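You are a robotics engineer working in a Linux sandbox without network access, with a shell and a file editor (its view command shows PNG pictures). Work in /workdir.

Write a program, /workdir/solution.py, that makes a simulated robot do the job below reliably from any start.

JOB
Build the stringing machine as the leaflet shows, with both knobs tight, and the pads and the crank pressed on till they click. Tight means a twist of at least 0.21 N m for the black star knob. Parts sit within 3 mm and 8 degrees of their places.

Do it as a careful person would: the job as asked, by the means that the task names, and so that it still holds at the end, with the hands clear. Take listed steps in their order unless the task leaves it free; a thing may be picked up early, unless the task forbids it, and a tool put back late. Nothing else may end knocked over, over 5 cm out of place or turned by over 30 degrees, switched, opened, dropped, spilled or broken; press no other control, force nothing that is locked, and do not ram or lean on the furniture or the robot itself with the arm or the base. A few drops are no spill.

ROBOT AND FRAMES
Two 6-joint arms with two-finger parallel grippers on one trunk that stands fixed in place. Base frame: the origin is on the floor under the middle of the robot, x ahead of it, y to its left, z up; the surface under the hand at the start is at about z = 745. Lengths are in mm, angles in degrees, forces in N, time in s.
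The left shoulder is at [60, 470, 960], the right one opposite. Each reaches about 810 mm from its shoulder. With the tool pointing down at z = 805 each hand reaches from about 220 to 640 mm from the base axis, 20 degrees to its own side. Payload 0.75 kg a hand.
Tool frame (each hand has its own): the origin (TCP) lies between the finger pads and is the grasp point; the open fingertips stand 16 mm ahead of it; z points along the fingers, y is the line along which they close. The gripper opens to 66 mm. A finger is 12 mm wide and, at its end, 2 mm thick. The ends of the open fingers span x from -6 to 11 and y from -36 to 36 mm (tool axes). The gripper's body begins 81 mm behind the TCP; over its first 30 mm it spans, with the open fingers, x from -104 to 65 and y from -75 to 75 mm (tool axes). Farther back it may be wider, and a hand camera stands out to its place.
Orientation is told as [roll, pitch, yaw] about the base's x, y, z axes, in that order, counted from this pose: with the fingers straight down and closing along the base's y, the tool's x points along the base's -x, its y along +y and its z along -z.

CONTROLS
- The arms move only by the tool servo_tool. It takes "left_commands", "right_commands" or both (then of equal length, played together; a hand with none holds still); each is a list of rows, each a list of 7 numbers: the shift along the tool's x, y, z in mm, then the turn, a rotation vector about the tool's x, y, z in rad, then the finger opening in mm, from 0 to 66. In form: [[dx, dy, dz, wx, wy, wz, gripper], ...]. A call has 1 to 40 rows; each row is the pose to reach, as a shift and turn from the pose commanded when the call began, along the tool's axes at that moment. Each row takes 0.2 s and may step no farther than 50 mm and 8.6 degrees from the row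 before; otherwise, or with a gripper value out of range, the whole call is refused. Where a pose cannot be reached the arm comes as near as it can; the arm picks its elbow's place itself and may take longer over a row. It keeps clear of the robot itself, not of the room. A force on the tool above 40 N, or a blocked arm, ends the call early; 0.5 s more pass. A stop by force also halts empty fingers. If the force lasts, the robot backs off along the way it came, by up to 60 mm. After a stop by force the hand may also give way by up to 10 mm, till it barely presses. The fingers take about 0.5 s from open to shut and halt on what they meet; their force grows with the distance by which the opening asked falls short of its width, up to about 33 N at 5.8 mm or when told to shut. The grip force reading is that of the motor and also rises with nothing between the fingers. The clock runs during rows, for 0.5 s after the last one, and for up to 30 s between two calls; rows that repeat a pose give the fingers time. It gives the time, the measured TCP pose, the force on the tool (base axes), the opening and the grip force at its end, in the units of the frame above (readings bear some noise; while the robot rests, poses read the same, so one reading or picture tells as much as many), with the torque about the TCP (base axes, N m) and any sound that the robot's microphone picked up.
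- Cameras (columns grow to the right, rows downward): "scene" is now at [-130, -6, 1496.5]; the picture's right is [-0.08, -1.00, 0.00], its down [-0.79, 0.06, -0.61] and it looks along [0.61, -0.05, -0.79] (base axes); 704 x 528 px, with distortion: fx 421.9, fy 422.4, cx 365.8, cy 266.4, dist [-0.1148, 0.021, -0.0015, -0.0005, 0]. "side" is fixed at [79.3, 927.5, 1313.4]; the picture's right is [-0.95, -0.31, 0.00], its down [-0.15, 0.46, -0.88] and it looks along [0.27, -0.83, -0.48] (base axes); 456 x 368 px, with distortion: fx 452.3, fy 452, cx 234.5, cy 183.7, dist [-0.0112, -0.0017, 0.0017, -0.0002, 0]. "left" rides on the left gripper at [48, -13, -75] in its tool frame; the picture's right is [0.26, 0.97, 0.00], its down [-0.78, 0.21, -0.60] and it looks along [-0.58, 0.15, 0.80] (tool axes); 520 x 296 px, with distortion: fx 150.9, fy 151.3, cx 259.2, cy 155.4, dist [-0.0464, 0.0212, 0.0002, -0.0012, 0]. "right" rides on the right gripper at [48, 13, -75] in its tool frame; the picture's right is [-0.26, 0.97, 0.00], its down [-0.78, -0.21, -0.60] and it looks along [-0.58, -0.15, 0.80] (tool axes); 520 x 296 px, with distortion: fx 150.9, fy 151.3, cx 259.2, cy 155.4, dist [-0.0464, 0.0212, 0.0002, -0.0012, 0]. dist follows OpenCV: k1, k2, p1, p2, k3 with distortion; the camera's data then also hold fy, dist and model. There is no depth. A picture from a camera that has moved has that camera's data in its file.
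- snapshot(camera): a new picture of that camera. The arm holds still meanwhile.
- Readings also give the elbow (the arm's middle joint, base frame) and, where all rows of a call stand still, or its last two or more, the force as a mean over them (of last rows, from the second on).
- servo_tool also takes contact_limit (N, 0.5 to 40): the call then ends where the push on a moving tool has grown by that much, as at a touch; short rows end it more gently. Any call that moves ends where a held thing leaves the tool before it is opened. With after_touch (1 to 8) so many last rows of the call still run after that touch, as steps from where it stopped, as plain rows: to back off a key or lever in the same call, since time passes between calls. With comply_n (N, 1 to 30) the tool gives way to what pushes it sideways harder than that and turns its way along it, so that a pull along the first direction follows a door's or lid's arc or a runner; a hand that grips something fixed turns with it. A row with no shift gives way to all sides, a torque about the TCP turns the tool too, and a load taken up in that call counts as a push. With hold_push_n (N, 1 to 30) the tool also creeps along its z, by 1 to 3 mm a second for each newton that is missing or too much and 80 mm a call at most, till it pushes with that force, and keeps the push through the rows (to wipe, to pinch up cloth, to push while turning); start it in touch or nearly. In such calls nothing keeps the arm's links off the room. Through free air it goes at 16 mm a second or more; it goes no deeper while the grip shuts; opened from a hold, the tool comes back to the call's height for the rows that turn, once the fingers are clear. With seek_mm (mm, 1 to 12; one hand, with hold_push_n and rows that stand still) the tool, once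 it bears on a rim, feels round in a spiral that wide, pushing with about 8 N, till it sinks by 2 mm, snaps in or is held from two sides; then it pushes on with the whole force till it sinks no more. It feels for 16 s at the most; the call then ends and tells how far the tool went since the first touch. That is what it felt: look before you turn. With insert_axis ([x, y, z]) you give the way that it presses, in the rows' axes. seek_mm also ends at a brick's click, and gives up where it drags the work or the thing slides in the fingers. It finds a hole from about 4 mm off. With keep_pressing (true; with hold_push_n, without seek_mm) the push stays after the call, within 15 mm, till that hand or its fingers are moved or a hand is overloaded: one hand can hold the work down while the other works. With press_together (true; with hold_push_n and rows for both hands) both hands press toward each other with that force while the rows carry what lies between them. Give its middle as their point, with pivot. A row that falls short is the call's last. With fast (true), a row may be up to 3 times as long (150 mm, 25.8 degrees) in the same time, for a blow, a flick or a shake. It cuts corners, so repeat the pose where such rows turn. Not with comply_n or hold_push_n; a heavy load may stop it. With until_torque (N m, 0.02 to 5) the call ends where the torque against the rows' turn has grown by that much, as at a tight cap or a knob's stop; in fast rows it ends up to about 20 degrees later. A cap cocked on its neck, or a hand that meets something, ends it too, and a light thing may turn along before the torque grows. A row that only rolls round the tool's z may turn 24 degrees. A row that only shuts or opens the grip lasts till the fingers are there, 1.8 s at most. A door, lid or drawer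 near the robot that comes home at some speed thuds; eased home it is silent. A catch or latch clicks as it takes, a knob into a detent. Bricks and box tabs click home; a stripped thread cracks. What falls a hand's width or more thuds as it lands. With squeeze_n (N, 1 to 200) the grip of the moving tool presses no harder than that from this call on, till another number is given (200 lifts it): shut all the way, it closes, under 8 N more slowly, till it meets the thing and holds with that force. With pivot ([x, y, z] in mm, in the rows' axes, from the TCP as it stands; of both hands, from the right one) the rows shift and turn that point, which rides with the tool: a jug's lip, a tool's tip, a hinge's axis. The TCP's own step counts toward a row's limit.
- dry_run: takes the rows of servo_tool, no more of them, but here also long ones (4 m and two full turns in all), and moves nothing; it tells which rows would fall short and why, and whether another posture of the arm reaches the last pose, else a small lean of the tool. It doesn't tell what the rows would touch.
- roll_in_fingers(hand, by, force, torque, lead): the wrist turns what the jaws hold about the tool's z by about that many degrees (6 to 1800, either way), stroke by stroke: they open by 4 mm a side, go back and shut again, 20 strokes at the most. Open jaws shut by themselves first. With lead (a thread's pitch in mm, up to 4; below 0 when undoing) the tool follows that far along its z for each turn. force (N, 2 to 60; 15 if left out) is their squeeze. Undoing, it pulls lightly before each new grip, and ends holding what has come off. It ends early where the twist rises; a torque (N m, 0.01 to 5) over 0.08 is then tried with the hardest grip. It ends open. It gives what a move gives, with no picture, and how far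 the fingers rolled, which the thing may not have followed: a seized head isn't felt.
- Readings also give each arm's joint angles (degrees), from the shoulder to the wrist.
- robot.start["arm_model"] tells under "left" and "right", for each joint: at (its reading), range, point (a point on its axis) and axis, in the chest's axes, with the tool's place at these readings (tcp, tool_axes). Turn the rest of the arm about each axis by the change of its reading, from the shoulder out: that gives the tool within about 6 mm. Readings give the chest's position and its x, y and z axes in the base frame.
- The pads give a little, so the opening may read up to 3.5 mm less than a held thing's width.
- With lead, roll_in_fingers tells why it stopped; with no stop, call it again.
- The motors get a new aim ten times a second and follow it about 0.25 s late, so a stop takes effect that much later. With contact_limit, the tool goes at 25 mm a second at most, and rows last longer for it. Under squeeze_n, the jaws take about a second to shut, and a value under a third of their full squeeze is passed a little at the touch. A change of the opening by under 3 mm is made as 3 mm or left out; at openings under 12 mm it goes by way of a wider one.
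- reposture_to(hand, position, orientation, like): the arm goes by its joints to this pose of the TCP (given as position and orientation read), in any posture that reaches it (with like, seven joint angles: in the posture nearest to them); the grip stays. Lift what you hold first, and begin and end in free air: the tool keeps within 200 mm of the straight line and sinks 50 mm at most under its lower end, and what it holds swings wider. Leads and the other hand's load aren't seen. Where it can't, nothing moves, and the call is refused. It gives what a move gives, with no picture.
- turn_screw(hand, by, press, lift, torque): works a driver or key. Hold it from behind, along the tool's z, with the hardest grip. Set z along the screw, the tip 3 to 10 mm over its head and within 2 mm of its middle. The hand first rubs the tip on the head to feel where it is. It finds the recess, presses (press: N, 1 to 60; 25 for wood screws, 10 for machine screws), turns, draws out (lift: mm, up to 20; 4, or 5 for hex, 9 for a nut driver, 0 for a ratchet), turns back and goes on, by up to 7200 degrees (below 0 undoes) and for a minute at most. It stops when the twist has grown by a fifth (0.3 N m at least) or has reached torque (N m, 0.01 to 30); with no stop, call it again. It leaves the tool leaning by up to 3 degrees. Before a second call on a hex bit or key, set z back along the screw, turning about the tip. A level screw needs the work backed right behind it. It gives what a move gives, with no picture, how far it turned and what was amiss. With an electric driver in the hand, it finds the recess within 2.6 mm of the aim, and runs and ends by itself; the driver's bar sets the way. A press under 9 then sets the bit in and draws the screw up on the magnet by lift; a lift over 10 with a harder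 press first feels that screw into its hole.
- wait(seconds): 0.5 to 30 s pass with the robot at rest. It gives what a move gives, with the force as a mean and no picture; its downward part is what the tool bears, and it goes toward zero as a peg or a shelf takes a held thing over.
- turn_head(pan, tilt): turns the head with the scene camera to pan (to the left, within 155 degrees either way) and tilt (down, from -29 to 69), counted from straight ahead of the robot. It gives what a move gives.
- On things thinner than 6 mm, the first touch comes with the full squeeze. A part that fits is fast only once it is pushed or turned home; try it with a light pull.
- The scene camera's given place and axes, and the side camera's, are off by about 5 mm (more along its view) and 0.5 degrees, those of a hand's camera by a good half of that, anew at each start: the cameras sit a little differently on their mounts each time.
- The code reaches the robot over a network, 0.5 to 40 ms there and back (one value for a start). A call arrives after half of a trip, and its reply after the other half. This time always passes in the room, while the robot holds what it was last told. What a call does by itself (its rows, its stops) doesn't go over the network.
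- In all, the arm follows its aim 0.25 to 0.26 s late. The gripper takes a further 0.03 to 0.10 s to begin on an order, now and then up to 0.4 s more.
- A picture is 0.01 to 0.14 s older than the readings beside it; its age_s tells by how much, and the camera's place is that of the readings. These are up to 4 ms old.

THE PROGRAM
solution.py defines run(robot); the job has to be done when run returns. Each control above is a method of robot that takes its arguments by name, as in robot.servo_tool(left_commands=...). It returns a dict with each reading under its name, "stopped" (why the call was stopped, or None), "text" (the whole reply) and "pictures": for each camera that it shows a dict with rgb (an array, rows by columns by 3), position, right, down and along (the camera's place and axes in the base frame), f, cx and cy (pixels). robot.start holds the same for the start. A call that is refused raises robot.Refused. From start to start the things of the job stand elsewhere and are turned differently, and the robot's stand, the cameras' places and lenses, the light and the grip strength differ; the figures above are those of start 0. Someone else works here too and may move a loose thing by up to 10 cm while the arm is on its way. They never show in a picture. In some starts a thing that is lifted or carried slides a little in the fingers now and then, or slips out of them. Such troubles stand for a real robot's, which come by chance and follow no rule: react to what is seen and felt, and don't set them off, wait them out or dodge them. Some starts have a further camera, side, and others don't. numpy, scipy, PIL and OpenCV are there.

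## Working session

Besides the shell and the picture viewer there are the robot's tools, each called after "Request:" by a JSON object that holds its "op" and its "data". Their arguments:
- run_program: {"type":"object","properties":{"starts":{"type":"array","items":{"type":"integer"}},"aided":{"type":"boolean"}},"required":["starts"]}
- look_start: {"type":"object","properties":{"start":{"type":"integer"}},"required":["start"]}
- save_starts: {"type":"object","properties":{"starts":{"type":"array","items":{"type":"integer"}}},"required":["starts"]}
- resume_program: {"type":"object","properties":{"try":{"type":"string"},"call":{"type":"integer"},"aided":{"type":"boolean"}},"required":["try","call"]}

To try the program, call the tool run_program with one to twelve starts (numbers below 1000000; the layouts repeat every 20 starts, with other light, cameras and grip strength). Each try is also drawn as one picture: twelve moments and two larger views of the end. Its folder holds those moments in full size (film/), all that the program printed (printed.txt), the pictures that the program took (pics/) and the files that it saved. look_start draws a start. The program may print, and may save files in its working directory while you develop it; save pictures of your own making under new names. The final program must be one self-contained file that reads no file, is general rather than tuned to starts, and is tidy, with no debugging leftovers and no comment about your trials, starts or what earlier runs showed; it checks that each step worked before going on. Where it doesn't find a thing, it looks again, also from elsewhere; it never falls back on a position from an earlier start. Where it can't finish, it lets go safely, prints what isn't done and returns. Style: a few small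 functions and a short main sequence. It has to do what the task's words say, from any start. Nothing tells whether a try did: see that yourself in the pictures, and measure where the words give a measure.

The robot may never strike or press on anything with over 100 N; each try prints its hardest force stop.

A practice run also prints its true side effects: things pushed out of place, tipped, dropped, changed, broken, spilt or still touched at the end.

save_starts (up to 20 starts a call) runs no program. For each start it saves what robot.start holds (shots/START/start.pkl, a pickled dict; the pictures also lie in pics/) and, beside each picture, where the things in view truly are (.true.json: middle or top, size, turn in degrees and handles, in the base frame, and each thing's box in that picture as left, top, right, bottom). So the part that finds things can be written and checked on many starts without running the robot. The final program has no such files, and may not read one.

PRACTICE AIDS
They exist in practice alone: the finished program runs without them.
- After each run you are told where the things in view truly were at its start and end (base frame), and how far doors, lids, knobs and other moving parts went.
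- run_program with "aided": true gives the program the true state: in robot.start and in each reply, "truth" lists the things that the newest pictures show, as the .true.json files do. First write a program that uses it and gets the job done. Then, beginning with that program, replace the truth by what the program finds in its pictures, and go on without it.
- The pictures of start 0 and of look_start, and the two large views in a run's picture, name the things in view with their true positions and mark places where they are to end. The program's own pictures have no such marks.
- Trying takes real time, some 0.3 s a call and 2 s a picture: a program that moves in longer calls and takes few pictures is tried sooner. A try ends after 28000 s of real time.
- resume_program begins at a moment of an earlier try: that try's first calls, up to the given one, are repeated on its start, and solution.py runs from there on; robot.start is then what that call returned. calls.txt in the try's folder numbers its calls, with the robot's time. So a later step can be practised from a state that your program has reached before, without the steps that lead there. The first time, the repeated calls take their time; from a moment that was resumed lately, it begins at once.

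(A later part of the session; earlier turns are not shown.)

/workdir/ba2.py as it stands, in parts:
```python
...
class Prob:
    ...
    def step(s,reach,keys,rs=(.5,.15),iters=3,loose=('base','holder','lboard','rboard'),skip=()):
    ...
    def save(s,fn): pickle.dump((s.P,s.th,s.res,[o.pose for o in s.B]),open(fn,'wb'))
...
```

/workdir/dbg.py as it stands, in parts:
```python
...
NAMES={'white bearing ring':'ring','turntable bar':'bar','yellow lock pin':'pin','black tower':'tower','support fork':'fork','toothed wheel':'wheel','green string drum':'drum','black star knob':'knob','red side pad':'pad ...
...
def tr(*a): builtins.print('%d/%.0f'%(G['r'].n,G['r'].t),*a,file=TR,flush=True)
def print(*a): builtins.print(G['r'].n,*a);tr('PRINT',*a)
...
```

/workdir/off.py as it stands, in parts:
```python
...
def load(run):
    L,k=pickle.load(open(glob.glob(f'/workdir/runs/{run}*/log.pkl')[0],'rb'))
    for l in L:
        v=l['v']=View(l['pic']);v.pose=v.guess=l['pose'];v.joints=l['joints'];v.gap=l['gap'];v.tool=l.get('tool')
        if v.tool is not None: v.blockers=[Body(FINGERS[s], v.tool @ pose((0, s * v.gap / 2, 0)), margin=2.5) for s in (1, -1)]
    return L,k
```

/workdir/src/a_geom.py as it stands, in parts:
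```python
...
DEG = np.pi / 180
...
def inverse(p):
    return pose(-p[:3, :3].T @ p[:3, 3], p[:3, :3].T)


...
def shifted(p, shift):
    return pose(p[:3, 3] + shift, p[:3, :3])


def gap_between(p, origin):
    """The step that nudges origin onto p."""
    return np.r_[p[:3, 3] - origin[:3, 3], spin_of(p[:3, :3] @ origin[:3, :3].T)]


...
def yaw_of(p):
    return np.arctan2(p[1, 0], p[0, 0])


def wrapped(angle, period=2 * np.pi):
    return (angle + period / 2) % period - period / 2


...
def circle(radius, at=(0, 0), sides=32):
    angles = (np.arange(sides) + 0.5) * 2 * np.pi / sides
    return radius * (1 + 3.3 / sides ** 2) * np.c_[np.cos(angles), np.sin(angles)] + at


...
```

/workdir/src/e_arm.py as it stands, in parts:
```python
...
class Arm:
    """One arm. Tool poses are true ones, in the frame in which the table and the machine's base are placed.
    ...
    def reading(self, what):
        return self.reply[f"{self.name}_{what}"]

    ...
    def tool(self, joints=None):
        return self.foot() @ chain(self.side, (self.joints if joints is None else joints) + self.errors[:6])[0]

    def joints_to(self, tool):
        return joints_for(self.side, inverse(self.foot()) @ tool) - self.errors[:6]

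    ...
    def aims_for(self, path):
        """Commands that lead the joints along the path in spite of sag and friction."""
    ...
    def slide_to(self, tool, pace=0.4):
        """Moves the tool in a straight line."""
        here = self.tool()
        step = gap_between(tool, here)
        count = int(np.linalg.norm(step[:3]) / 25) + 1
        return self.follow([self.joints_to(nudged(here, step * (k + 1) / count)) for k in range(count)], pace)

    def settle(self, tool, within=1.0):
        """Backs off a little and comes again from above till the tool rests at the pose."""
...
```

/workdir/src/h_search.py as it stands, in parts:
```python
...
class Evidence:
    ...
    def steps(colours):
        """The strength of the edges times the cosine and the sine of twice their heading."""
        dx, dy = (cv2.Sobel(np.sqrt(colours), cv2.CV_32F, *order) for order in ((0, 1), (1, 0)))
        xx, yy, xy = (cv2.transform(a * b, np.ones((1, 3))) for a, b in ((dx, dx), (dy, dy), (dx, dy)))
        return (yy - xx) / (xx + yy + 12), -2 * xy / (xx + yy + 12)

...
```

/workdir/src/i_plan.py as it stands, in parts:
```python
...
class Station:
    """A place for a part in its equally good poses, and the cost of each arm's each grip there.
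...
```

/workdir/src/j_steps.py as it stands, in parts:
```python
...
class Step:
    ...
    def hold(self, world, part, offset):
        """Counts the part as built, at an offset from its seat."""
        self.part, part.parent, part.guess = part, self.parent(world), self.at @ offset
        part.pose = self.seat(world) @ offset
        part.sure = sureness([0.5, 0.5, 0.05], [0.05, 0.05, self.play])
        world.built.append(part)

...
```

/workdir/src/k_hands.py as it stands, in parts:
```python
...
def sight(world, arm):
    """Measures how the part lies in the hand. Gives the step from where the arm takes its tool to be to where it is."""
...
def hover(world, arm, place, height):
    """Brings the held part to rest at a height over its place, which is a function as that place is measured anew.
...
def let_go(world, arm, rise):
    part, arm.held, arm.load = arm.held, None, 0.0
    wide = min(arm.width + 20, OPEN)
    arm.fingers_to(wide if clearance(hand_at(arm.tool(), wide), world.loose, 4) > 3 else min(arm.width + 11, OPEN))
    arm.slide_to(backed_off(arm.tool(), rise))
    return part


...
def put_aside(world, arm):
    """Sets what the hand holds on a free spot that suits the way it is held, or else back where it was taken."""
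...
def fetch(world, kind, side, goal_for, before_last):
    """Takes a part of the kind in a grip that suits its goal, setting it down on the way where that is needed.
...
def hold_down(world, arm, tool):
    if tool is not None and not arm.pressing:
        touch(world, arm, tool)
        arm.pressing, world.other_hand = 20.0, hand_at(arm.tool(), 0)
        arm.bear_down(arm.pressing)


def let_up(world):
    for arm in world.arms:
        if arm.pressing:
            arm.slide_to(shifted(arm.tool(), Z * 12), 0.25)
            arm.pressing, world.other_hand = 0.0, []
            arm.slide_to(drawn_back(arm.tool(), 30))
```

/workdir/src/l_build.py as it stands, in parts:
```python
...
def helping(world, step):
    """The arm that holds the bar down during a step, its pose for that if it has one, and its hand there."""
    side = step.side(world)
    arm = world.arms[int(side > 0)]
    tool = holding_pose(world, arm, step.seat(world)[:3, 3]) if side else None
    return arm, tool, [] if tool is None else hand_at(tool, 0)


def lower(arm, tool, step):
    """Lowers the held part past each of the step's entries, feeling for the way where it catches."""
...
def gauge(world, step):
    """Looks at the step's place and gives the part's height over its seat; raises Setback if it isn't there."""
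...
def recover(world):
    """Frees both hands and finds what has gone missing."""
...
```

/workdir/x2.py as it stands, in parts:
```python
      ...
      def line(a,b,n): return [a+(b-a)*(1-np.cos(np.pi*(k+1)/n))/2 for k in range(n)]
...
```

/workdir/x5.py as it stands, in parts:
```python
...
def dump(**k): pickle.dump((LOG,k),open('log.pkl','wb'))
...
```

```bash
cd /workdir && for s in 41 43 45 49 50; do echo "-- $s"; grep -E "gauge (bar|fork|tower)" runs/028_start$s/trace.txt | cut -c1-120; done; python3 - <<'E'
from rv import *
for s in (43,49,50):
    k=pickle.load(open(f'runs/028_start{s}/views.pkl','rb'));print(s)
    out=[]
    for e in k['views']:
        b=[p for n,p in e['built'] if n=='bar'];f=[p for n,p in e['built'] if n=='fork']
        if len(f)==2: out.append('%d:%.1f|%s'%(e['n'],np.degrees(yaw_of(inverse(k['base'])@b[0])),','.join('%.1f'%wrapped(np.degrees(yaw_of(inverse(b[0])@p)),180) for p in sorted(f,key=lambda p:p[1,3]))))
    print(' '.join(out[:44]))
E
ls runs/028_start49 | head -30
```

```text
-- 41
118/343 gauge bar 0.5 [-0.2 -0.5  0.   0.   0.   0.2] m 0.63 T[-0.1 -3.6  0.3] y90 t0
122/353 gauge bar 1.3 [-0.1 -1.3  0.   0.   0.   0.1] m 0.66 T[ 0.7 -3.4  0.3] y90 t0
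194/562 gauge tower -0.1 [ 0.2  0.1 -0.  -0.  -0.   0.2] m 0.59 T[ 1.9 -2.7 -0.2] y0 t0
232/653 gauge tower 0.7 [ 0.3  0.2  0.  -0.  -0.  -2. ] m 0.66 T[-0.3 -2.2 -0.3] y180 t0
281/798 gauge fork 0.4 [-0.1 -0.3  0.   0.  -0.  -2.1] m 0.55 T[ 1.1 -1.4  0.3] y-91 t0
317/883 gauge fork 1.5 [-0.4  0.   0.  -0.  -0.  -1.2] m 0.65 T[ 0.4 -2.4  0.3] y90 t0
-- 43
124/342 gauge bar 0.8 [ 0.2 -0.7  0.   0.  -0.   1.2] m 0.72 T[-1.   0.3  0.3] y-89 t0
128/350 gauge bar 0.6 [ 0.6 -0.7  0.  -0.  -0.   1.2] m 0.83 T[-1.   0.7  0.3] y-89 t0
147/388 gauge bar -0.3 [ 0.5  0.3  0.   0.  -0.  -0.2] m 0.72 T[-2.   0.6  0.3] y-90 t0
212/556 gauge tower -0.9 [-0.3 -0.4 -0.   0.   0.   0.6] m 0.79 T[-2.2  0.7 -0.2] y91 t0
253/650 gauge tower -0.6 [-0.1  0.5  0.  -0.  -0.  -0.4] m 0.64 T[-0.3  0.7 -0.3] y1 t0
293/735 gauge fork -0.3 [ 0.3  0.  -0.  -0.   0.  -0.2] m 0.65 T[-1.9  1.4  0.3] y-89 t0
415/1041 gauge fork 1.7 [ 0.1 -0.2  0.   0.  -0.  -0. ] m 0.59 T[-0.8  0.1  0.2] y89 t0
1530/4159 gauge bar -0.1 [ 0.4  0.8  0.   0.  -0.  -1.4] m 0.87 T[-1.5  1.6  0.3] y-91 t0
1543/4193 gauge bar 0.1 [ 0.3  0.8  0.   0.  -0.   0. ] m 0.73 T[-1.5  1.5  0.3] y-90 t0
-- 45
109/330 gauge bar 0.7 [-1.2  0.6  0.   0.   0.   0. ] m 0.84 T[-3.2 -0.5  0.3] y-90 t0
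113/340 gauge bar 0.7 [-1.2  0.6  0.   0.   0.   0. ] m 0.84 T[-3.2 -0.4  0.3] y-90 t0
194/565 gauge tower 1.2 [-0.1 -0.7  0.   0.   0.   0.1] m 0.60 T[-2.2 -1.8 -0.3] y-90 t0
235/664 gauge tower -0.6 [-0.  -0.4 -0.   0.  -0.   0.7] m 0.74 T[-4.3 -0.1 -0.2] y0 t0
281/786 gauge fork 0.6 [-0.  -0.1  0.   0.  -0.  -0.3] m 0.64 T[-2.6 -1.1  0.3] y-92 t0
318/875 gauge fork 1.9 [ 0.4  0.   0.   0.  -0.   0.4] m 0.61 T[-4.8 -1.   0.3] y88 t0
-- 49
126/338 gauge bar 0.5 [ 0.3 -0.2  0.   0.  -0.   0.4] m 0.75 T[-4.5  3.   0.3] y-90 t0
130/347 gauge bar 0.6 [ 0.5 -0.3  0.   0.  -0.   0.4] m 0.76 T[-4.5  3.1  0.3] y-90 t0
204/539 gauge tower 0.7 [ 0.3 -0.9  0.   0.   0.   0.2] m 0.70 T[-2.5  4.1 -0.3] y90 t0
244/635 gauge tower -0.6 [-0.3  0.1  0.  -0.  -0.   1.5] m 0.69 T[-3.7  3.8 -0.3] y-89 t0
285/727 gauge fork 0.6 [-0.  -0.1  0.   0.  -0.  -0.4] m 0.66 T[-3.4  3.4  0.3] y-91 t0
327/824 gauge fork 2.0 [ 0.3 -0.1  0.  -0.  -0.  -0.1] m 0.63 T[-3.4  3.8  0.2] y89 t0
-- 50
125/370 gauge bar -0.6 [ 0.  -0.1  0.   0.   0.   0.1] m 0.74 T[-1.2  2.7  0.3] y-90 t0
129/378 gauge bar 0.5 [ 0.1 -0.3  0.   0.  -0.   0.1] m 0.79 T[-0.9  2.8  0.3] y-90 t0
196/569 gauge tower -0.3 [ 0.2 -0.2 -0.   0.  -0.   0.7] m 0.65 T[-1.3  3.1 -0.2] y-179 t0
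231/654 gauge tower 0.3 [-0.2 -0.5  0.   0.  -0.  -0.3] m 0.76 T[-1.   2.1 -0.3] y0 t0
280/787 gauge fork 0.6 [ 0.2 -0.2  0.   0.  -0.   0.5] m 0.64 T[-1.9  3.1  0.3] y-90 t0
319/872 gauge fork 0.2 [ 0.4 -0.  -0.   0.   0.   0.1] m 0.69 T[-0.2  2.9  0.3] y90 t0
1054/3036 gauge bar 0.7 [ 0.4 -0.   0.   0.  -0.  -0.4] m 0.73 T[-1.2  3.1  0.3] y-91 t0
43
413:-0.7|-0.0,-0.4 415:-0.7|-0.0,-0.4 427:-0.7|-0.0,-0.4 435:-1.3|0.2,0.8 453:-1.9|0.2,-0.3 455:-1.9|0.2,-0.3 467:-1.9|0.2,-0.3 545:-2.0|-0.3,-0.3 547:-2.0|-0.3,-0.3 557:-2.0|-0.3,-0.3 564:-1.8|1.6,0.3 576:-1.1|-0.8,0.3 578:-1.1|-0.8,0.3 592:-1.1|-0.8,0.3 783:-1.1|3.1,-0.3 785:-1.1|3.1,-0.3 797:-1.1|3.1,-0.3 805:-0.8|2.3,-0.3 838:-0.8|2.3,-0.3 840:-0.8|2.3,-0.3 842:-1.3|6.5,-0.0 844:-1.3|6.5,-0.0 849:-1.3|6.5,-0.0 851:-1.3|6.5,-0.0 853:-1.3|6.5,-0.0 865:-1.3|6.5,-0.0 872:-0.8|7.1,-0.3 879:-0.9|7.1,-0.3 900:-1.4|6.4,-0.3 902:-1.4|6.4,-0.3 904:-1.4|6.4,-0.3 906:-1.4|6.4,-0.3 908:-1.4|6.4,-0.3 911:-1.4|6.4,-0.3 920:-1.2|0.2,-0.3 932:-1.2|0.2,-0.3 934:-1.2|0.2,-0.3 937:-1.2|0.2,-0.3 942:-1.2|0.2,-0.3 951:-0.3|0.2,-0.3 960:-0.3|0.2,-0.3 963:-0.3|0.2,-0.3 965:-0.3|0.2,-0.3 976:-0.3|0.2,-0.3
49
325:-0.8|-0.1,-0.6 327:-0.8|-0.1,-0.6 338:-0.8|-0.1,-0.6 345:-0.9|-2.4,-0.6 360:-1.9|-0.8,-0.3 362:-1.9|-0.8,-0.3 372:-1.9|-0.8,-0.3 449:-1.5|-0.1,-1.1 451:-1.5|-0.1,-1.1 463:-1.5|-0.1,-1.1 475:-1.1|1.1,-0.4 490:-1.1|-0.2,-0.4 492:-1.1|-0.2,-0.4 504:-1.1|-0.2,-0.4 614:-1.5|5.3,-1.0 616:-1.5|5.3,-1.0 627:-1.5|5.3,-1.0 636:-1.5|5.5,-1.0 654:-1.9|5.4,-1.2 656:-1.9|5.4,-1.2 668:-1.9|5.4,-1.2 677:-1.9|-0.1,0.2 685:-1.4|-0.1,-1.0 695:0.5|-0.1,-0.8 709:0.3|-0.1,-0.4 717:0.3|-0.1,-0.4 719:0.3|-0.1,-0.4 721:0.3|-0.1,-0.4 731:0.3|-0.1,-0.4 740:0.2|0.1,-0.9 753:0.8|0.1,-1.3 762:0.1|0.5,-1.3 778:0.3|-0.1,-0.4 791:0.3|-0.1,-0.4 793:0.3|-0.1,-0.4 795:0.3|-0.1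,-0.4 807:0.3|-0.1,-0.4 816:-0.1|0.6,-0.8 828:1.6|0.0,-1.2 841:1.1|0.3,-1.1 854:0.3|-0.1,-0.4 867:0.3|-0.1,-0.4 869:0.3|-0.1,-0.4 871:0.3|-0.1,-0.4
50
317:-0.5|0.1,0.3 319:-0.5|0.1,0.3 323:-0.5|0.1,0.3 325:-0.5|0.1,0.3 327:-0.5|0.1,0.3 340:-0.5|0.1,0.3 348:-0.6|0.1,1.0 363:-0.7|0.1,0.3 365:-0.7|0.1,0.3 376:-0.7|0.1,0.3 465:-1.5|1.4,5.3 467:-1.5|1.4,5.3 476:-1.5|1.4,5.3 483:-1.1|1.3,0.6 496:-0.9|0.3,3.6 498:-0.9|0.3,3.6 508:-0.9|0.3,3.6 578:-2.0|-0.3,3.0 580:-2.0|-0.3,3.0 591:-2.0|-0.3,3.0 598:-1.5|-0.4,0.6 624:-0.7|-0.6,0.6 626:-0.7|-0.6,0.6 637:-0.7|-0.6,0.6 645:-1.7|0.3,0.6 671:-0.7|-0.2,0.6 673:-0.7|-0.2,0.6 682:-0.7|-0.2,0.6 689:-0.5|-1.2,0.1 702:-0.8|-1.1,0.8 715:-0.6|-0.7,0.2 729:0.3|0.1,0.6 741:0.3|0.1,0.6 744:0.3|0.1,0.6 746:0.3|0.1,0.6 748:0.3|0.1,0.6 756:0.1|0.1,0.6 766:0.1|0.1,0.6 769:0.1|0.1,0.6 771:0.1|0.1,0.6 783:0.1|0.1,0.6 791:0.5|0.3,1.6 804:0.9|-0.2,1.6 815:0.5|0.6,1.5
calls.txt
film
film.png
pics
printed.txt
solution.py
state_126.pkl
state_130.pkl
state_161.pkl
state_204.pkl
state_244.pkl
state_285.pkl
state_327.pkl
state_451.pkl
state_616.pkl
state_656.pkl
state_68.pkl
state_95.pkl
trace.txt
views.pkl
```

```bash
cd /workdir && for s in 41 43 45 46 48 49 50; do echo "-- $s"; grep -E "strokes|tighten" runs/028_start$s/trace.txt | cut -c1-100; python3 - <<E
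from rv import *
k=pickle.load(open('runs/028_start$s/views.pkl','rb'))
import re
ns=[int(l.split('/')[0]) for l in open('runs/028_start$s/trace.txt') if 'gauge knob' in l]
out=[]
for e in k['views']:
    b=[p for n,p in e['built'] if n=='bar'];f=[p for n,p in e['built'] if n=='fork']
    if len(f)==2 and e['n'] in ns: out.append('%d:%.1f|%s'%(e['n'],np.degrees(yaw_of(inverse(k['base'])@b[0])),','.join('%.1f'%wrapped(np.degrees(yaw_of(inverse(b[0])@p)),180) for p in sorted(f,key=lambda p:p[1,3]))))
print(' '.join(out))
E
done; sed -n 1,200p src/b_view.py | sed -n '/^def fit/,/^def agree/p'; grep -n "class Body" -A14 src/a_geom.py
```

```text
-- 41
349/970 strokes 180 0
429/1259  tighten True h 0.0 M 0.65 gap 26.5 angle 59
476/1396 strokes 180 0
584/1724  tighten True h 0.0 M 0.69 gap 26.5 angle 40
349:0.9|0.9,-0.2 441:-0.4|0.3,4.9 476:1.3|0.1,-2.1 596:0.4|1.0,3.1
-- 43
455/1148 strokes 180 0
535/1437  tighten True h 0.5 M 0.63 gap 26.6 angle 189
578/1554 strokes 60 24
773/2041  tighten True h 0.0 M 0.68 gap 26.6 angle 22
455:-1.9|0.2,-0.3 547:-2.0|-0.3,-0.3 578:-1.1|-0.8,0.3 785:-1.1|3.1,-0.3
-- 45
356/968 strokes 120 7
454/1273  tighten True h 0.4 M 0.64 gap 26.6 angle 128
499/1382 strokes 180 0
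595/1698  tighten True h 0.0 M 0.70 gap 26.6 angle 10
356:-2.1|-0.4,0.0 465:-2.2|0.1,6.2 499:-1.7|0.2,3.6 607:-2.0|-0.5,4.2
-- 46
347/939 strokes 180 0
426/1218  tighten True h 0.0 M 0.67 gap 26.7 angle 61
347:0.1|5.6,0.0 438:-0.8|5.4,0.6
-- 48
354/917 strokes 180 0
429/1209  tighten True h 0.5 M 0.66 gap 26.7 angle 61
471/1322 strokes 180 0
561/1628  tighten True h 0.0 M 0.63 gap 26.7 angle 37
354:2.3|1.6,-0.5 441:-0.1|0.7,-0.1 471:-0.3|1.0,-0.5 573:-1.6|-0.0,0.4
-- 49
362/911 strokes 180 0
439/1194  tighten True h 0.0 M 0.67 gap 26.6 angle 6
492/1319 strokes 120 15
604/1671  tighten True h 0.0 M 0.66 gap 26.6 angle 47
362:-1.9|-0.8,-0.3 451:-1.5|-0.1,-1.1 492:-1.1|-0.2,-0.4 616:-1.5|5.3,-1.0
-- 50
365/992 strokes 180 7
456/1306  tighten True h 0.5 M 0.64 gap 26.5 angle 189
498/1412 strokes 180 0
568/1685  tighten True h 0.1 M 0.69 gap 26.5 angle 22
365:-0.7|0.1,0.3 467:-1.5|1.4,5.3 498:-0.9|0.3,3.6 580:-2.0|-0.3,3.0
def fit(views, bodies, blockers=(), reaches=(4, 2.5, 1.5), outline=False, arm=None, still=False):
    """Moves the free bodies, the free views unless still, and the arm's errors till model and pictures agree.

    Gives the covariance of all that was free.
    """
    free = [thing for thing in (*bodies, *(() if still else views)) if thing.sure is not None]
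    for reach in reaches:
        found = [edges for edges in (Edges(view, bodies, blockers, outline) for view in views) if len(edges.at)]
        for edges in found:
            edges.search(reach)
        for tolerance in (0.7 * reach, 0.5 * reach, 0.35 * reach):
            weights, pull = equations(found, free, tolerance, arm)
            step = np.linalg.solve(weights, pull)
            for k, thing in enumerate(free):
                thing.pose = nudged(thing.pose, step[6 * k:6 * k + 6])
            if arm:
                arm.correct(step[6 * len(free):], views)
    return np.linalg.inv(weights)


def agreement(views, bodies, blockers=()):
```

```bash
cd /workdir && python3 -c "
from PIL import Image
im=Image.open('runs/028_start43/film.png');print(im.size)
w,h=im.size
im.crop((0,int(h*.55),w,h)).save('v/f.png')"; ls runs/028_start43/film
```

```text
(1280, 1000)
00_0s.png
01_88s.png
02_155s.png
03_365s.png
04_715s.png
05_1096s.png
06_1370s.png
07_1874s.png
08_2561s.png
09_3344s.png
10_3711s.png
11_4216s.png
```

View /workdir/v/f.png

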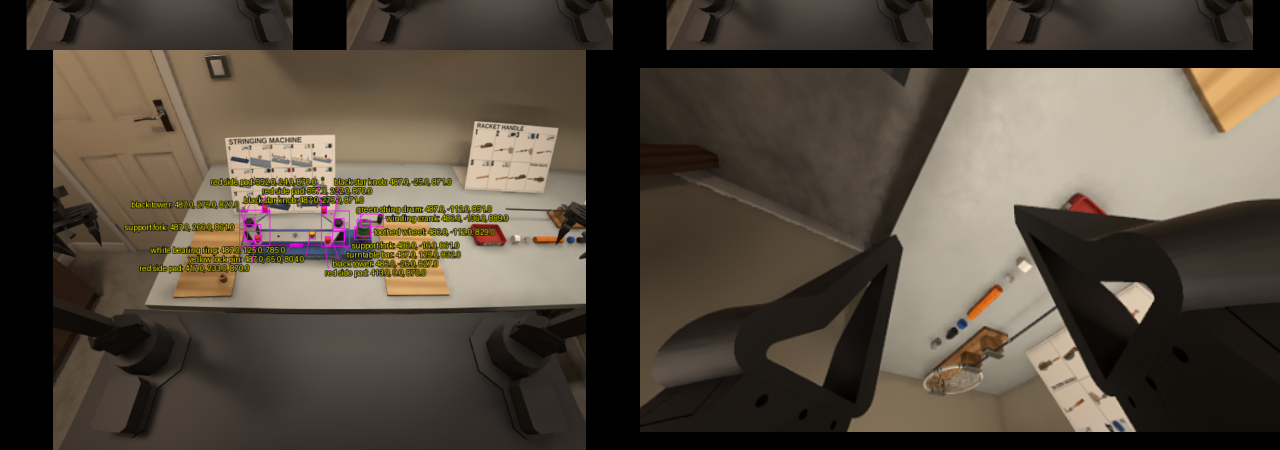

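```bash
cd /workdir && ls runs/028_start41/state_*; cat > xa.py <<'E'

def watch(a,tag):
    G['r'].snapshot(camera=a.name);T=G['r'].truth;p=a.tool()[:3,3]
    def f(n):
        ts=[t for t in T if NAMES.get(t['name'])==n]
        return '%s %.1f/%.1f'%((n,)+(lambda t:(t['yaw'],t['centre'][2]))(min(ts,key=lambda t:np.linalg.norm(t['centre']-p)))) if ts else ''
    tr('   w',tag,f('fork'),f('knob'),f('tower'),f('bar'),'M %.2f'%a.reading('ft_torque')[2])
_sd=screw_down
def screw_down(w,s,h):
    _send=Arm.send;st={'n':0}
    def send(a,aims,**o):
        r=_send(a,aims,**o)
        if not a.pressing and a.tool()[2,3]<885:
            tag='turn' if 'until_torque' in o else 'g%d'%a.opening
            if tag=='turn' or not r or st['n'] or st.get('last')=='turn': watch(a,tag)
            if tag=='turn' and not r: st['n']=1
            st['last']=tag
        return r
    Arm.send=send
    _sd(w,s,h);Arm.send=_send
    gauge(w,s);raise SystemExit
_run2=run
def run(robot):
    try: _run2(robot)
    except SystemExit: pass
E
sed -i "s/^RESUME=.*/RESUME=('028_start41',317)/" dbg.py; cat mk.sh; cat dbg.py xa.py > /tmp/x.py; ./mk.sh /tmp/x.py
```

```text
runs/028_start41/state_118.pkl
runs/028_start41/state_122.pkl
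runs/028_start41/state_154.pkl
runs/028_start41/state_194.pkl
runs/028_start41/state_232.pkl
runs/028_start41/state_281.pkl
runs/028_start41/state_317.pkl
runs/028_start41/state_441.pkl
runs/028_start41/state_596.pkl
runs/028_start41/state_675.pkl
runs/028_start41/state_68.pkl
runs/028_start41/state_722.pkl
runs/028_start41/state_96.pkl
#!/bin/bash
# mk.sh extra.py : solution.py = src/*.py + extra
cat src/*.py > solution.py; [ -n "$1" ] && cat "$1" >> solution.py; python3 -c "import ast;ast.parse(open('solution.py').read())"
```

Request:
{"op": "resume_program", "data": {"try": "028_start41", "call": 317, "aided": true}}

```text
start 41: the program ran to its end; ended at 1691 s after 328 calls; force stops 0; side effects: none; picture: runs/029_start41/film.png
truly, at the start (base frame, mm): white bearing ring middle [271.0, 392.0, 758.0], turned -53.0 degrees; turntable bar middle [339.0, 0.0, 786.0], turned 106.0 degrees; yellow lock pin middle [313.0, 297.0, 775.0], turned 96.0 degrees; black tower middle [435.0, 438.0, 773.0], turned 83.0 degrees; support fork middle [638.0, 312.0, 763.0], turned -84.0 degrees; black tower middle [421.0, -476.0, 776.0], turned -59.0 degrees; support fork middle [597.0, -343.0, 765.0], turned -100.0 degrees; toothed wheel middle [320.0, -325.0, 759.0], turned 44.0 degrees; green string drum middle [435.0, -320.0, 771.0], turned 89.0 degrees; black star knob middle [464.0, 329.0, 765.0], turned 161.0 degrees; red side pad middle [370.0, 296.0, 764.0], turned -42.0 degrees; red side pad middle [309.0, 215.0, 755.0], turned 140.0 degrees; black star knob middle [451.0, -393.0, 765.0], turned 89.0 degrees; red side pad middle [278.0, -507.0, 754.0], turned -39.0 degrees; red side pad middle [311.0, -422.0, 764.0], turned -17.0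 degrees; winding crank middle [370.0, -424.0, 774.0], turned -91.0 degrees
truly, at the end (base frame, mm): white bearing ring middle [487.0, 25.0, 785.0], turned 56.0 degrees; turntable bar middle [487.0, 25.0, 832.0], turned 88.0 degrees; yellow lock pin middle [485.0, -35.0, 804.0], turned -77.0 degrees; black tower middle [493.0, 175.0, 827.0], turned -2.0 degrees; support fork middle [493.0, 165.0, 861.0], turned -91.0 degrees; black tower middle [482.0, -125.0, 827.0], turned 176.0 degrees; support fork middle [482.0, -117.0, 861.0], turned 87.0 degrees; toothed wheel middle [320.0, -325.0, 759.0], turned 44.0 degrees; green string drum middle [435.0, -320.0, 771.0], turned 89.0 degrees; black star knob middle [492.0, 175.0, 871.0], turned -178.0 degrees; red side pad middle [363.0, 299.0, 764.0], turned -36.0 degrees; red side pad middle [309.0, 215.0, 755.0], turned 140.0 degrees; black star knob middle [451.0, -393.0, 765.0], turned 89.0 degrees; red side pad middle [278.0, -507.0, 754.0], turned -39.0 degrees; red side pad middle [311.0, -422.0, 764.0], turned -17.0 degrees; winding crank middle [370.0, -424.0, 774.0], turned -91.0 degrees
350 trying again: the knob isn't in its place
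399 trying again: the fingers closed to 33 mm on the knob
438 trying again: the fingers closed to 33 mm on the knob
calls 645 robot 1691 s real 594 s
```

```bash
cd /workdir && cut -c1-150 runs/029_start41/trace.txt | grep -v "   >" | awk 'NR<32 || NR>60' | head -90
```

```text
317/0 ===== knob
324/901   bear right 20.0 F[ 6.   5.3 31. ]
330/914 take knob left True merit 0.65 lean 0 open 46 gap 26.9 [457.5 333.6 765. ]
332/920  sight in_hand [ 0.2  0.3  0.5  0.1 -0.7  0.1] view [ 0.1 -0.6 -0.7  0.  -0.  -0.1]
337/928  hover lean 0 [ 0.3  0.5 -0.7  0.2  0.2  0.1]
339/946  lower True [ 6.9  1.   7.9  0.1 -0.5  0.5] F[-11.2  10.5   9.1]
350/970 PRINT trying again: the knob isn't in its place
360/992 found 5 views [] missing ['knob']
376/1028 found 8 views [('knob', 363, 367, 763, 0.45)] missing []
382/1044 inspect knob 0.41 False [363.9 366.3 763.8] [-0.2  0.   1. ] T[ 1.5 -4.5  4.2] y27 t90
391/1072   bear right 20.0 F[-0.2 -2.6 27.1]
399/1088 PRINT trying again: the fingers closed to 33 mm on the knob
415/1120 found 5 views [('knob', 362, 366, 761, 0.49)] missing []
421/1135 inspect knob 0.45 True [362.4 365.5 765. ] [-0. -0.  1.] T[ 3.  -4.7  3. ] y26 t90
433/1166   bear right 20.0 F[ 1.  -0.2 27.1]
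438/1176 PRINT trying again: the fingers closed to 33 mm on the knob
454/1207 found 5 views [('knob', 362, 363, 766, 0.67)] missing []
460/1222 inspect knob 0.56 False [361.9 362.5 768.1] [-0.4  0.9 -0. ] T[ 1.6 -2.7 -0.1] y26 t90
467/1245   bear right 20.0 F[-0.1 -0.7 27.3]
473/1263 take knob left True merit 0.59 lean 48 open 35 gap 26.9 [362.5 362.2 767.7]
476/1278  sight in_hand [-1.   0.2 -1.  -0.2 -2.4  0. ] view [ 0.1  0.7 -2.1 -0.2 -0.  -0.1]
483/1288  hover lean 47 [ 0.4 -0.7  3.2 -0.  -0.4  0.3]
485/1307  lower False [ 6.5 -2.9 12.3 -1.3 -0.6  0.7] F[10.2 -3.2  7. ]
489/1312  sight in_hand [ 0.   0.  -0.4  0.1 -0.8  0. ] view [ 0.3  0.  -2.  -0.2  0.  -0. ]
496/1322  hover lean 46 [-0.2  0.1 -0.   0.  -0.1  0. ]
499/1332   bear right 20.0 F[-1.1 -0.3 20.4]
499/1332  lower True [ 1.7  1.4  8.7 -0.7 -0.1  1.2] F[-4.2  0.9 -0.7]
511/1359 gauge knob 8.3 [ 0.3 -0.1  8.3  0.   0.   3.6] m 0.62 T[ 1.2 -2.5 -0.2] y-149 t0
511/1359 strokes 180 0
522/1392   bear right 20.0 F[-3.8 -5.8 26.4]
571/1548    w turn fork -92.0/862.0 knob 24.0/875.0 tower -1.0/828.0 bar 88.0/832.0 M 0.10
```

```bash
cd /workdir && grep -E " w |tighten|gauge" runs/029_start41/trace.txt | sed 's/^[0-9]*\/[0-9]* *w//' | tail -42 | cut -c1-120; grep "   > the" runs/029_start41/trace.txt
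```

```text
511/1359 gauge knob 8.3 [ 0.3 -0.1  8.3  0.   0.   3.6] m 0.62 T[ 1.2 -2.5 -0.2] y-149 t0
 turn fork -92.0/862.0 knob 24.0/875.0 tower -1.0/828.0 bar 88.0/832.0 M 0.10
 g48 fork -92.0/863.0 knob 24.0/877.0 tower -1.0/830.0 bar 88.0/832.0 M 0.10
 turn fork -92.0/863.0 knob -159.0/876.0 tower -1.0/830.0 bar 88.0/832.0 M 0.08
 g48 fork -92.0/863.0 knob -159.0/876.0 tower -1.0/830.0 bar 88.0/832.0 M -0.03
 turn fork -93.0/862.0 knob 9.0/874.0 tower -2.0/829.0 bar 88.0/832.0 M 0.13
 g48 fork -93.0/863.0 knob 9.0/875.0 tower -2.0/830.0 bar 88.0/832.0 M 0.17
 turn fork -93.0/863.0 knob -172.0/875.0 tower -2.0/830.0 bar 88.0/832.0 M 0.06
 g48 fork -93.0/863.0 knob -172.0/875.0 tower -2.0/830.0 bar 88.0/832.0 M 0.10
 turn fork -91.0/863.0 knob 8.0/874.0 tower 0.0/830.0 bar 89.0/832.0 M 0.14
 g48 fork -91.0/863.0 knob 8.0/874.0 tower 0.0/830.0 bar 89.0/832.0 M 0.07
 turn fork -90.0/862.0 knob -167.0/872.0 tower -1.0/829.0 bar 88.0/832.0 M -0.24
 g0 fork -90.0/863.0 knob -167.0/873.0 tower -1.0/830.0 bar 88.0/832.0 M 0.31
 g0 fork -90.0/863.0 knob -168.0/873.0 tower -1.0/830.0 bar 88.0/832.0 M 0.33
 g0 fork -90.0/864.0 knob -170.0/874.0 tower -2.0/830.0 bar 88.0/832.0 M 0.41
 g0 fork -90.0/863.0 knob -171.0/874.0 tower -2.0/830.0 bar 88.0/832.0 M 0.48
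 g0 fork -90.0/864.0 knob -172.0/874.0 tower -2.0/830.0 bar 88.0/832.0 M 0.53
 g0 fork -91.0/864.0 knob -173.0/874.0 tower -2.0/830.0 bar 88.0/832.0 M 0.52
 g0 fork -91.0/863.0 knob -175.0/874.0 tower -2.0/830.0 bar 88.0/832.0 M 0.53
 g0 fork -91.0/864.0 knob -176.0/874.0 tower -2.0/830.0 bar 88.0/832.0 M 0.57
 g0 fork -91.0/863.0 knob -177.0/873.0 tower -2.0/830.0 bar 88.0/832.0 M 0.59
 g0 fork -91.0/864.0 knob -178.0/874.0 tower -2.0/830.0 bar 88.0/832.0 M 0.68
631/1668  tighten True h 1.4 M 0.68 gap 26.5 angle 188
 g48 fork -91.0/863.0 knob -179.0/874.0 tower -2.0/830.0 bar 88.0/832.0 M 0.08
 g0 fork 87.0/861.0 knob -178.0/871.0 tower 176.0/827.0 bar 88.0/832.0 M 0.08
645/1691 gauge knob -0.3 [-0.1 -0.2 -0.   0.  -0.  33.3] m 0.70 T[ 1.  -2.1  1. ] y-178 t0
339/946    > the left : [5.2, 1.0, -5.1]
485/1307    > the left : [4.5, -0.6, -2.3]
498/1330    > the left : [0.1, 1.4, -5.5] stop 3 (left hand): sank; 
```

```bash
cd /workdir && cat > xb.py <<'E'

MAP=[]
def peck(arm,tool,top,depth=4.5):
    goal,up=arm.joints_to(shifted(tool,Z*(top-depth))),arm.joints_to(shifted(tool,Z*(top+3.5)))
    way=np.where(goal-up<-0.04*DEG,-1,1);back=up-way*0.35*DEG
    arm.send(arm.aims_for([back,back,back,*np.linspace(up,goal,5)]))
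def bench(w,step,N=45):
    helper, holding, beside = helping(w, step)
    side, seat, top = step.side(w), step.seat(w), step.entries[0]
    arm, at = fetch(w, step.kind, side, lambda part: Station(w, part, seat, top + 22, False, side, beside),lambda last: hold_down(w, helper, holding) if last else let_up(w))
    like=inverse(seat)@at;tool=hover(w,arm,lambda: step.seat(w)@like,top+6);rng=np.random.default_rng(1);L=[];bias=np.zeros(2)
    for k in range(N):
        hits=[l[2:4] for l in L if l[4]<-3]
        want=(np.mean(hits,0) if hits else 0)+rng.normal(0,.8 if hits else .3+.04*k,2)
        peck(arm,shifted(tool,np.r_[want-bias,0]),top,5.5)
        e=gap_between(arm.tool(),tool);L.append([*want,e[0],e[1],e[2]-top,arm.reading('contact_force')[2]])
        if e[2]-top>-3: bias+=.4*(e[:2]-want)
    MAP.append((step.kind.name,lean(tool),tool,np.array(L)));pickle.dump(MAP,open('map.pkl','wb'))
    arm.slide_to(shifted(tool,Z*(top+8)));sight(w,arm)
    hits=[l[2:4] for l in L if l[4]<-3]
    if step.kind.name in('wheel','drum'):
        tool=shifted(tool,np.r_[np.mean(hits,0) if hits else (0,0),0]);arm.settle(shifted(tool,Z*(top+6)),.9);lower(arm,tool,step)
        step.hold(w,let_go(w,arm,top+22),np.eye(4))
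    else: arm.slide_to(shifted(tool,Z*(top+25)));let_up(w);put_aside(w,arm)
def build(w,steps):
    for i in (7,9,11,10,13,14,15):
        try: tr('bench',i);bench(w,steps[i])
        except Setback as e: tr('setback',e);recover(w)
E
cat dbg.py xb.py > /tmp/x.py; ./mk.sh /tmp/x.py
cat > pm.py <<'E'
import sys,pickle,glob,numpy as np,cv2
ims=[]
for r in sys.argv[1:]:
  for n,lean,tool,L in pickle.load(open(glob.glob(f'runs/{r}*/map.pkl')[0],'rb')):
    im=np.full((330,330,3),255,np.uint8)
    for k in range(-4,5): cv2.line(im,(165+40*k,0),(165+40*k,330),(200,)*3 if k else (0,0,0));cv2.line(im,(0,165+40*k),(330,165+40*k),(200,)*3 if k else (0,0,0))
    z0=np.percentile(L[:,4],85)
    for l in L:
        t=np.clip((z0-l[4])/4,0,1);cv2.circle(im,(int(165+40*l[2]),int(165-40*l[3])),4,(0,int(200*t),int(255*(1-t))),-1)
    cv2.putText(im,'%s lean %d z0 %.1f'%(n,lean,z0),(4,14),0,.5,(0,0,0));ims.append(im)
    print(n,lean,'toolx',tool[:2,0].round(2),'aim err sd',(L[:,2:4]-L[:,:2]).std(0).round(2),'z',np.sort(L[:,4]).round(1)[::4],'F',L[:,5].mean().round(1))
while len(ims)%4: ims.append(ims[0]*0)
cv2.imwrite('v/pm.png',np.vstack([np.hstack(ims[i:i+4]) for i in range(0,len(ims),4)]))
E
```

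```text
(no output)
```

Request:
{"op": "resume_program", "data": {"try": "028_start41", "call": 317}}

```text
start 41: the program ran to its end; ended at 1107 s after 119 calls; force stops 20, the hardest at 48 N; side effects: sm base was pushed out of place; sm fork0 is still touched; sm knob0 is still touched; picture: runs/030_start41/film.png
truly, at the start (base frame, mm): white bearing ring middle [271.0, 392.0, 758.0], turned -53.0 degrees; turntable bar middle [339.0, 0.0, 786.0], turned 106.0 degrees; yellow lock pin middle [313.0, 297.0, 775.0], turned 96.0 degrees; black tower middle [435.0, 438.0, 773.0], turned 83.0 degrees; support fork middle [638.0, 312.0, 763.0], turned -84.0 degrees; black tower middle [421.0, -476.0, 776.0], turned -59.0 degrees; support fork middle [597.0, -343.0, 765.0], turned -100.0 degrees; toothed wheel middle [320.0, -325.0, 759.0], turned 44.0 degrees; green string drum middle [435.0, -320.0, 771.0], turned 89.0 degrees; black star knob middle [464.0, 329.0, 765.0], turned 161.0 degrees; red side pad middle [370.0, 296.0, 764.0], turned -42.0 degrees; red side pad middle [309.0, 215.0, 755.0], turned 140.0 degrees; black star knob middle [451.0, -393.0, 765.0], turned 89.0 degrees; red side pad middle [278.0, -507.0, 754.0], turned -39.0 degrees; red side pad middle [311.0, -422.0, 764.0], turned -17.0 degrees; winding crank middle [370.0, -424.0, 774.0], turned -91.0 degrees
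truly, at the end (base frame, mm): white bearing ring middle [390.0, 37.0, 785.0], turned 75.0 degrees; turntable bar middle [394.0, 34.0, 841.0], turned 101.0 degrees; yellow lock pin middle [404.0, -22.0, 811.0], turned -6.0 degrees; black tower middle [367.0, 181.0, 854.0], turned 12.0 degrees; support fork middle [372.0, 169.0, 886.0], turned -79.0 degrees; black tower middle [421.0, -112.0, 820.0], turned -169.0 degrees; support fork middle [424.0, -107.0, 854.0], turned 101.0 degrees; toothed wheel middle [320.0, -325.0, 759.0], turned 44.0 degrees; green string drum middle [435.0, -320.0, 771.0], turned 89.0 degrees; black star knob middle [372.0, 176.0, 904.0], turned 135.0 degrees; red side pad middle [370.0, 296.0, 764.0], turned -42.0 degrees; red side pad middle [309.0, 215.0, 755.0], turned 140.0 degrees; black star knob middle [451.0, -393.0, 765.0], turned 89.0 degrees; red side pad middle [278.0, -507.0, 754.0], turned -39.0 degrees; red side pad middle [311.0, -422.0, 764.0], turned -17.0 degrees; winding crank middle [370.0, -424.0, 774.0], turned -91.0 degrees
434 giving up: the left arm was stopped on its way
436 not done: knob, knob, pad, pad, pad, pad, wheel, drum, crank
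calls 436 robot 1107 s real 227 s
```

```bash
cd /workdir && python3 pm.py 030; grep -E "sight|setback|Trace|Error" runs/030*/trace.txt | cut -c1-120
```

```text
knob 2 toolx [-0.88  0.48] aim err sd [0.79 0.69] z [-4.9 -4.5 -4.3 -4.  -3.9 -3.8 -3.7 -3.6 -3.5 -3.1 -2.9 -0.1] F 7.9
333/921  sight in_hand [ 0.4  0.2  0.1  0.1 -2.   0.1] view [ 0.1 -0.6 -0.6  0.  -0.  -0.1]
386/1029  sight in_hand [-0.5  0.1  0.8  0.1 -0.6  0.1] view [ 0.4 -0.6 -1.6  0.1 -0.  -0.1]
412/1071 setback the left arm was stopped on its way
```

View /workdir/v/pm.png

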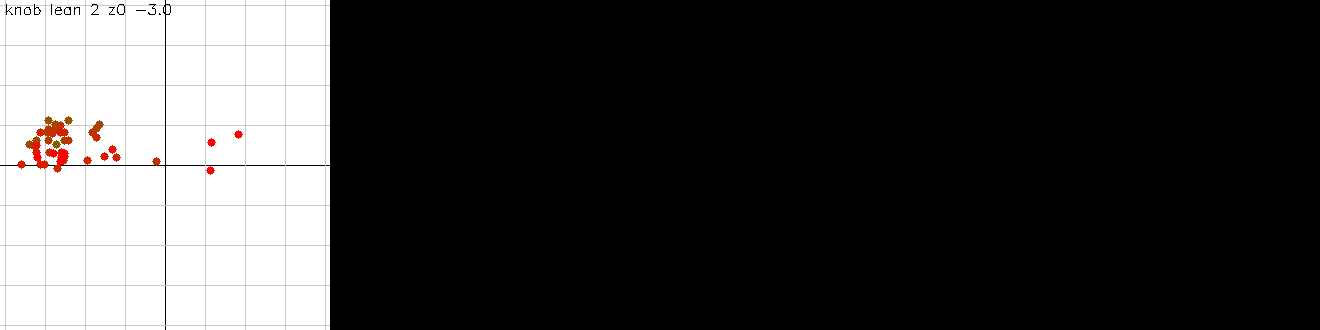

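```bash
cd /workdir && sed -i 's/for i in (7,9,11,10,13,14,15)/for i in (9,11,10,13,14,15)/' xb.py && cat dbg.py xb.py > /tmp/x.py; ./mk.sh /tmp/x.py
```

```text
(no output)
```

Request:
{"op": "resume_program", "data": {"try": "028_start41", "call": 317}}

```text
start 41: the program ran to its end; ended at 1963 s after 466 calls; force stops 0; side effects: none; picture: runs/031_start41/film.png
truly, at the start (base frame, mm): white bearing ring middle [271.0, 392.0, 758.0], turned -53.0 degrees; turntable bar middle [339.0, 0.0, 786.0], turned 106.0 degrees; yellow lock pin middle [313.0, 297.0, 775.0], turned 96.0 degrees; black tower middle [435.0, 438.0, 773.0], turned 83.0 degrees; support fork middle [638.0, 312.0, 763.0], turned -84.0 degrees; black tower middle [421.0, -476.0, 776.0], turned -59.0 degrees; support fork middle [597.0, -343.0, 765.0], turned -100.0 degrees; toothed wheel middle [320.0, -325.0, 759.0], turned 44.0 degrees; green string drum middle [435.0, -320.0, 771.0], turned 89.0 degrees; black star knob middle [464.0, 329.0, 765.0], turned 161.0 degrees; red side pad middle [370.0, 296.0, 764.0], turned -42.0 degrees; red side pad middle [309.0, 215.0, 755.0], turned 140.0 degrees; black star knob middle [451.0, -393.0, 765.0], turned 89.0 degrees; red side pad middle [278.0, -507.0, 754.0], turned -39.0 degrees; red side pad middle [311.0, -422.0, 764.0], turned -17.0 degrees; winding crank middle [370.0, -424.0, 774.0], turned -91.0 degrees
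truly, at the end (base frame, mm): white bearing ring middle [486.0, 24.0, 785.0], turned 58.0 degrees; turntable bar middle [485.0, 24.0, 832.0], turned 90.0 degrees; yellow lock pin middle [486.0, -35.0, 804.0], turned -74.0 degrees; black tower middle [486.0, 175.0, 827.0], turned -1.0 degrees; support fork middle [486.0, 165.0, 861.0], turned -92.0 degrees; black tower middle [485.0, -125.0, 827.0], turned 180.0 degrees; support fork middle [486.0, -117.0, 861.0], turned 87.0 degrees; toothed wheel middle [345.0, -341.0, 759.0], turned 43.0 degrees; green string drum middle [486.0, -212.0, 841.0], turned 105.0 degrees; black star knob middle [468.0, 327.0, 765.0], turned 161.0 degrees; red side pad middle [373.0, 294.0, 764.0], turned -43.0 degrees; red side pad middle [310.0, 214.0, 755.0], turned 135.0 degrees; black star knob middle [452.0, -393.0, 765.0], turned 89.0 degrees; red side pad middle [342.0, -185.0, 754.0], turned -151.0 degrees; red side pad middle [346.0, -8.0, 755.0], turned 96.0 degrees; winding crank middle [372.0, -421.0, 774.0], turned -93.0 degrees
783 not done: knob, knob, pad, pad, pad, pad, wheel, drum, crank
calls 783 robot 1963 s real 908 s
```

```bash
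cd /workdir && python3 pm.py 031; grep -E "sight|setback|Trace|Error" runs/031*/trace.txt | cut -c1-120
```

```text
pad 49 toolx [-0.01 -0.64] aim err sd [0.8  0.68] z [-7.4 -6.6 -6.4 -6.2 -5.9 -5.7 -5.6 -5.4 -5.2 -5.2 -4.9 -4.3] F 4.4
pad 24 toolx [-0.78  0.47] aim err sd [0.7  0.95] z [-7.1 -5.4 -5.  -4.9 -4.6 -4.5 -4.3 -4.  -3.9 -3.7 -2.5 -1.7] F 3.7
pad 19 toolx [-0.49 -0.81] aim err sd [0.75 0.79] z [-10.8  -6.4  -4.8  -3.8  -3.1  -2.9  -2.5  -2.4  -2.3  -2.1  -1.3  -0.3] F 3.6
drum 0 toolx [-0.86 -0.5 ] aim err sd [1.01 0.61] z [-6.8 -6.  -5.5 -5.4 -5.1 -5.  -4.9 -4.7 -4.5 -3.  -2.1  0.2] F 4.0
crank 0 toolx [ 0. -1.] aim err sd [0.55 0.63] z [-5.8 -4.1 -3.9 -3.8 -3.4 -3.3 -3.1 -2.2 -1.5 -0.2 -0.1  0.9] F 4.4
332/925  sight in_hand [-0.2  0.  -0.   0.  -0.5 -0. ] view [-0.7 -0.6  0.  -0.1  0.1 -0. ]
365/1028  sight in_hand [-0.8  0.  -0.3 -0.   0.3  0. ] view [ 0.1 -0.4 -0.2  0.3  0.1 -0. ]
418/1136  sight in_hand [-0.2  0.1 -0.   0.   0.3 -0. ] view [ 0.7 -0.4 -0.   0.2  0.1 -0. ]
426/1167  sight in_hand [-0.   0.2  0.1  0.  -0.2 -0. ] view [-0.5 -0.1  0.2 -0.2 -0.  -0. ]
456/1240  sight in_hand [ 0.9 -0.  -0.6 -0.1  4.6  0. ] view [ 0.2 -0.4 -0.  -0.1 -0.  -0. ]
510/1350  sight in_hand [ 0.5 -0.  -0.1 -0.   1.6  0. ] view [ 0.  -0.6 -0.5 -0.1 -0.  -0. ]
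518/1381  sight in_hand [ 0.   0.   0.   0.  -0.1 -0. ] view [-0.9 -0.6  1.2 -0.1  0.1 -0.1]
548/1468  sight in_hand [-0.6  0.3  0.   0.   0.1 -0. ] view [ 0.5 -0.5  1.   0.1  0.   0.1]
602/1578  sight in_hand [-0.   0.2  0.2  0.  -0.2 -0. ] view [ 0.4 -1.3 -0.   0.2  0.1  0. ]
610/1606  sight in_hand [ 0.8  0.3 -2.6  0.  -1.3 -0. ] view [-1.1  0.4  0.7  0.1  0.   0.2]
624/1635 setback the fingers didn't get down to the wheel
644/1669  sight in_hand [ 0.2  0.5 -0.6  0.1 -0.7 -0. ] view [ 0.6  0.8 -0.6 -0.2 -0.  -0.1]
695/1773  sight in_hand [ 0.1  0.1 -0.  -0.2  0.5 -0. ] view [ 0.8 -0.3 -0.6 -0.   0.  -0.1]
717/1822  sight in_hand [ 0.   0.1 -0.9  0.3 -0.   0. ] view [ 0.1  0.4 -0.2 -0.1 -0.   0. ]
771/1931  sight in_hand [ 0.4  0.2 -0.4  0.2  0.8 -0.1] view [ 0.4  0.3 -0.3 -0.  -0.   0. ]
775/1943  sight in_hand [-0.2 -0.2  0.1 -0.2 -0.4  0. ] view [-0.3 -0.1 -0.4 -0.   0.1  0. ]
```

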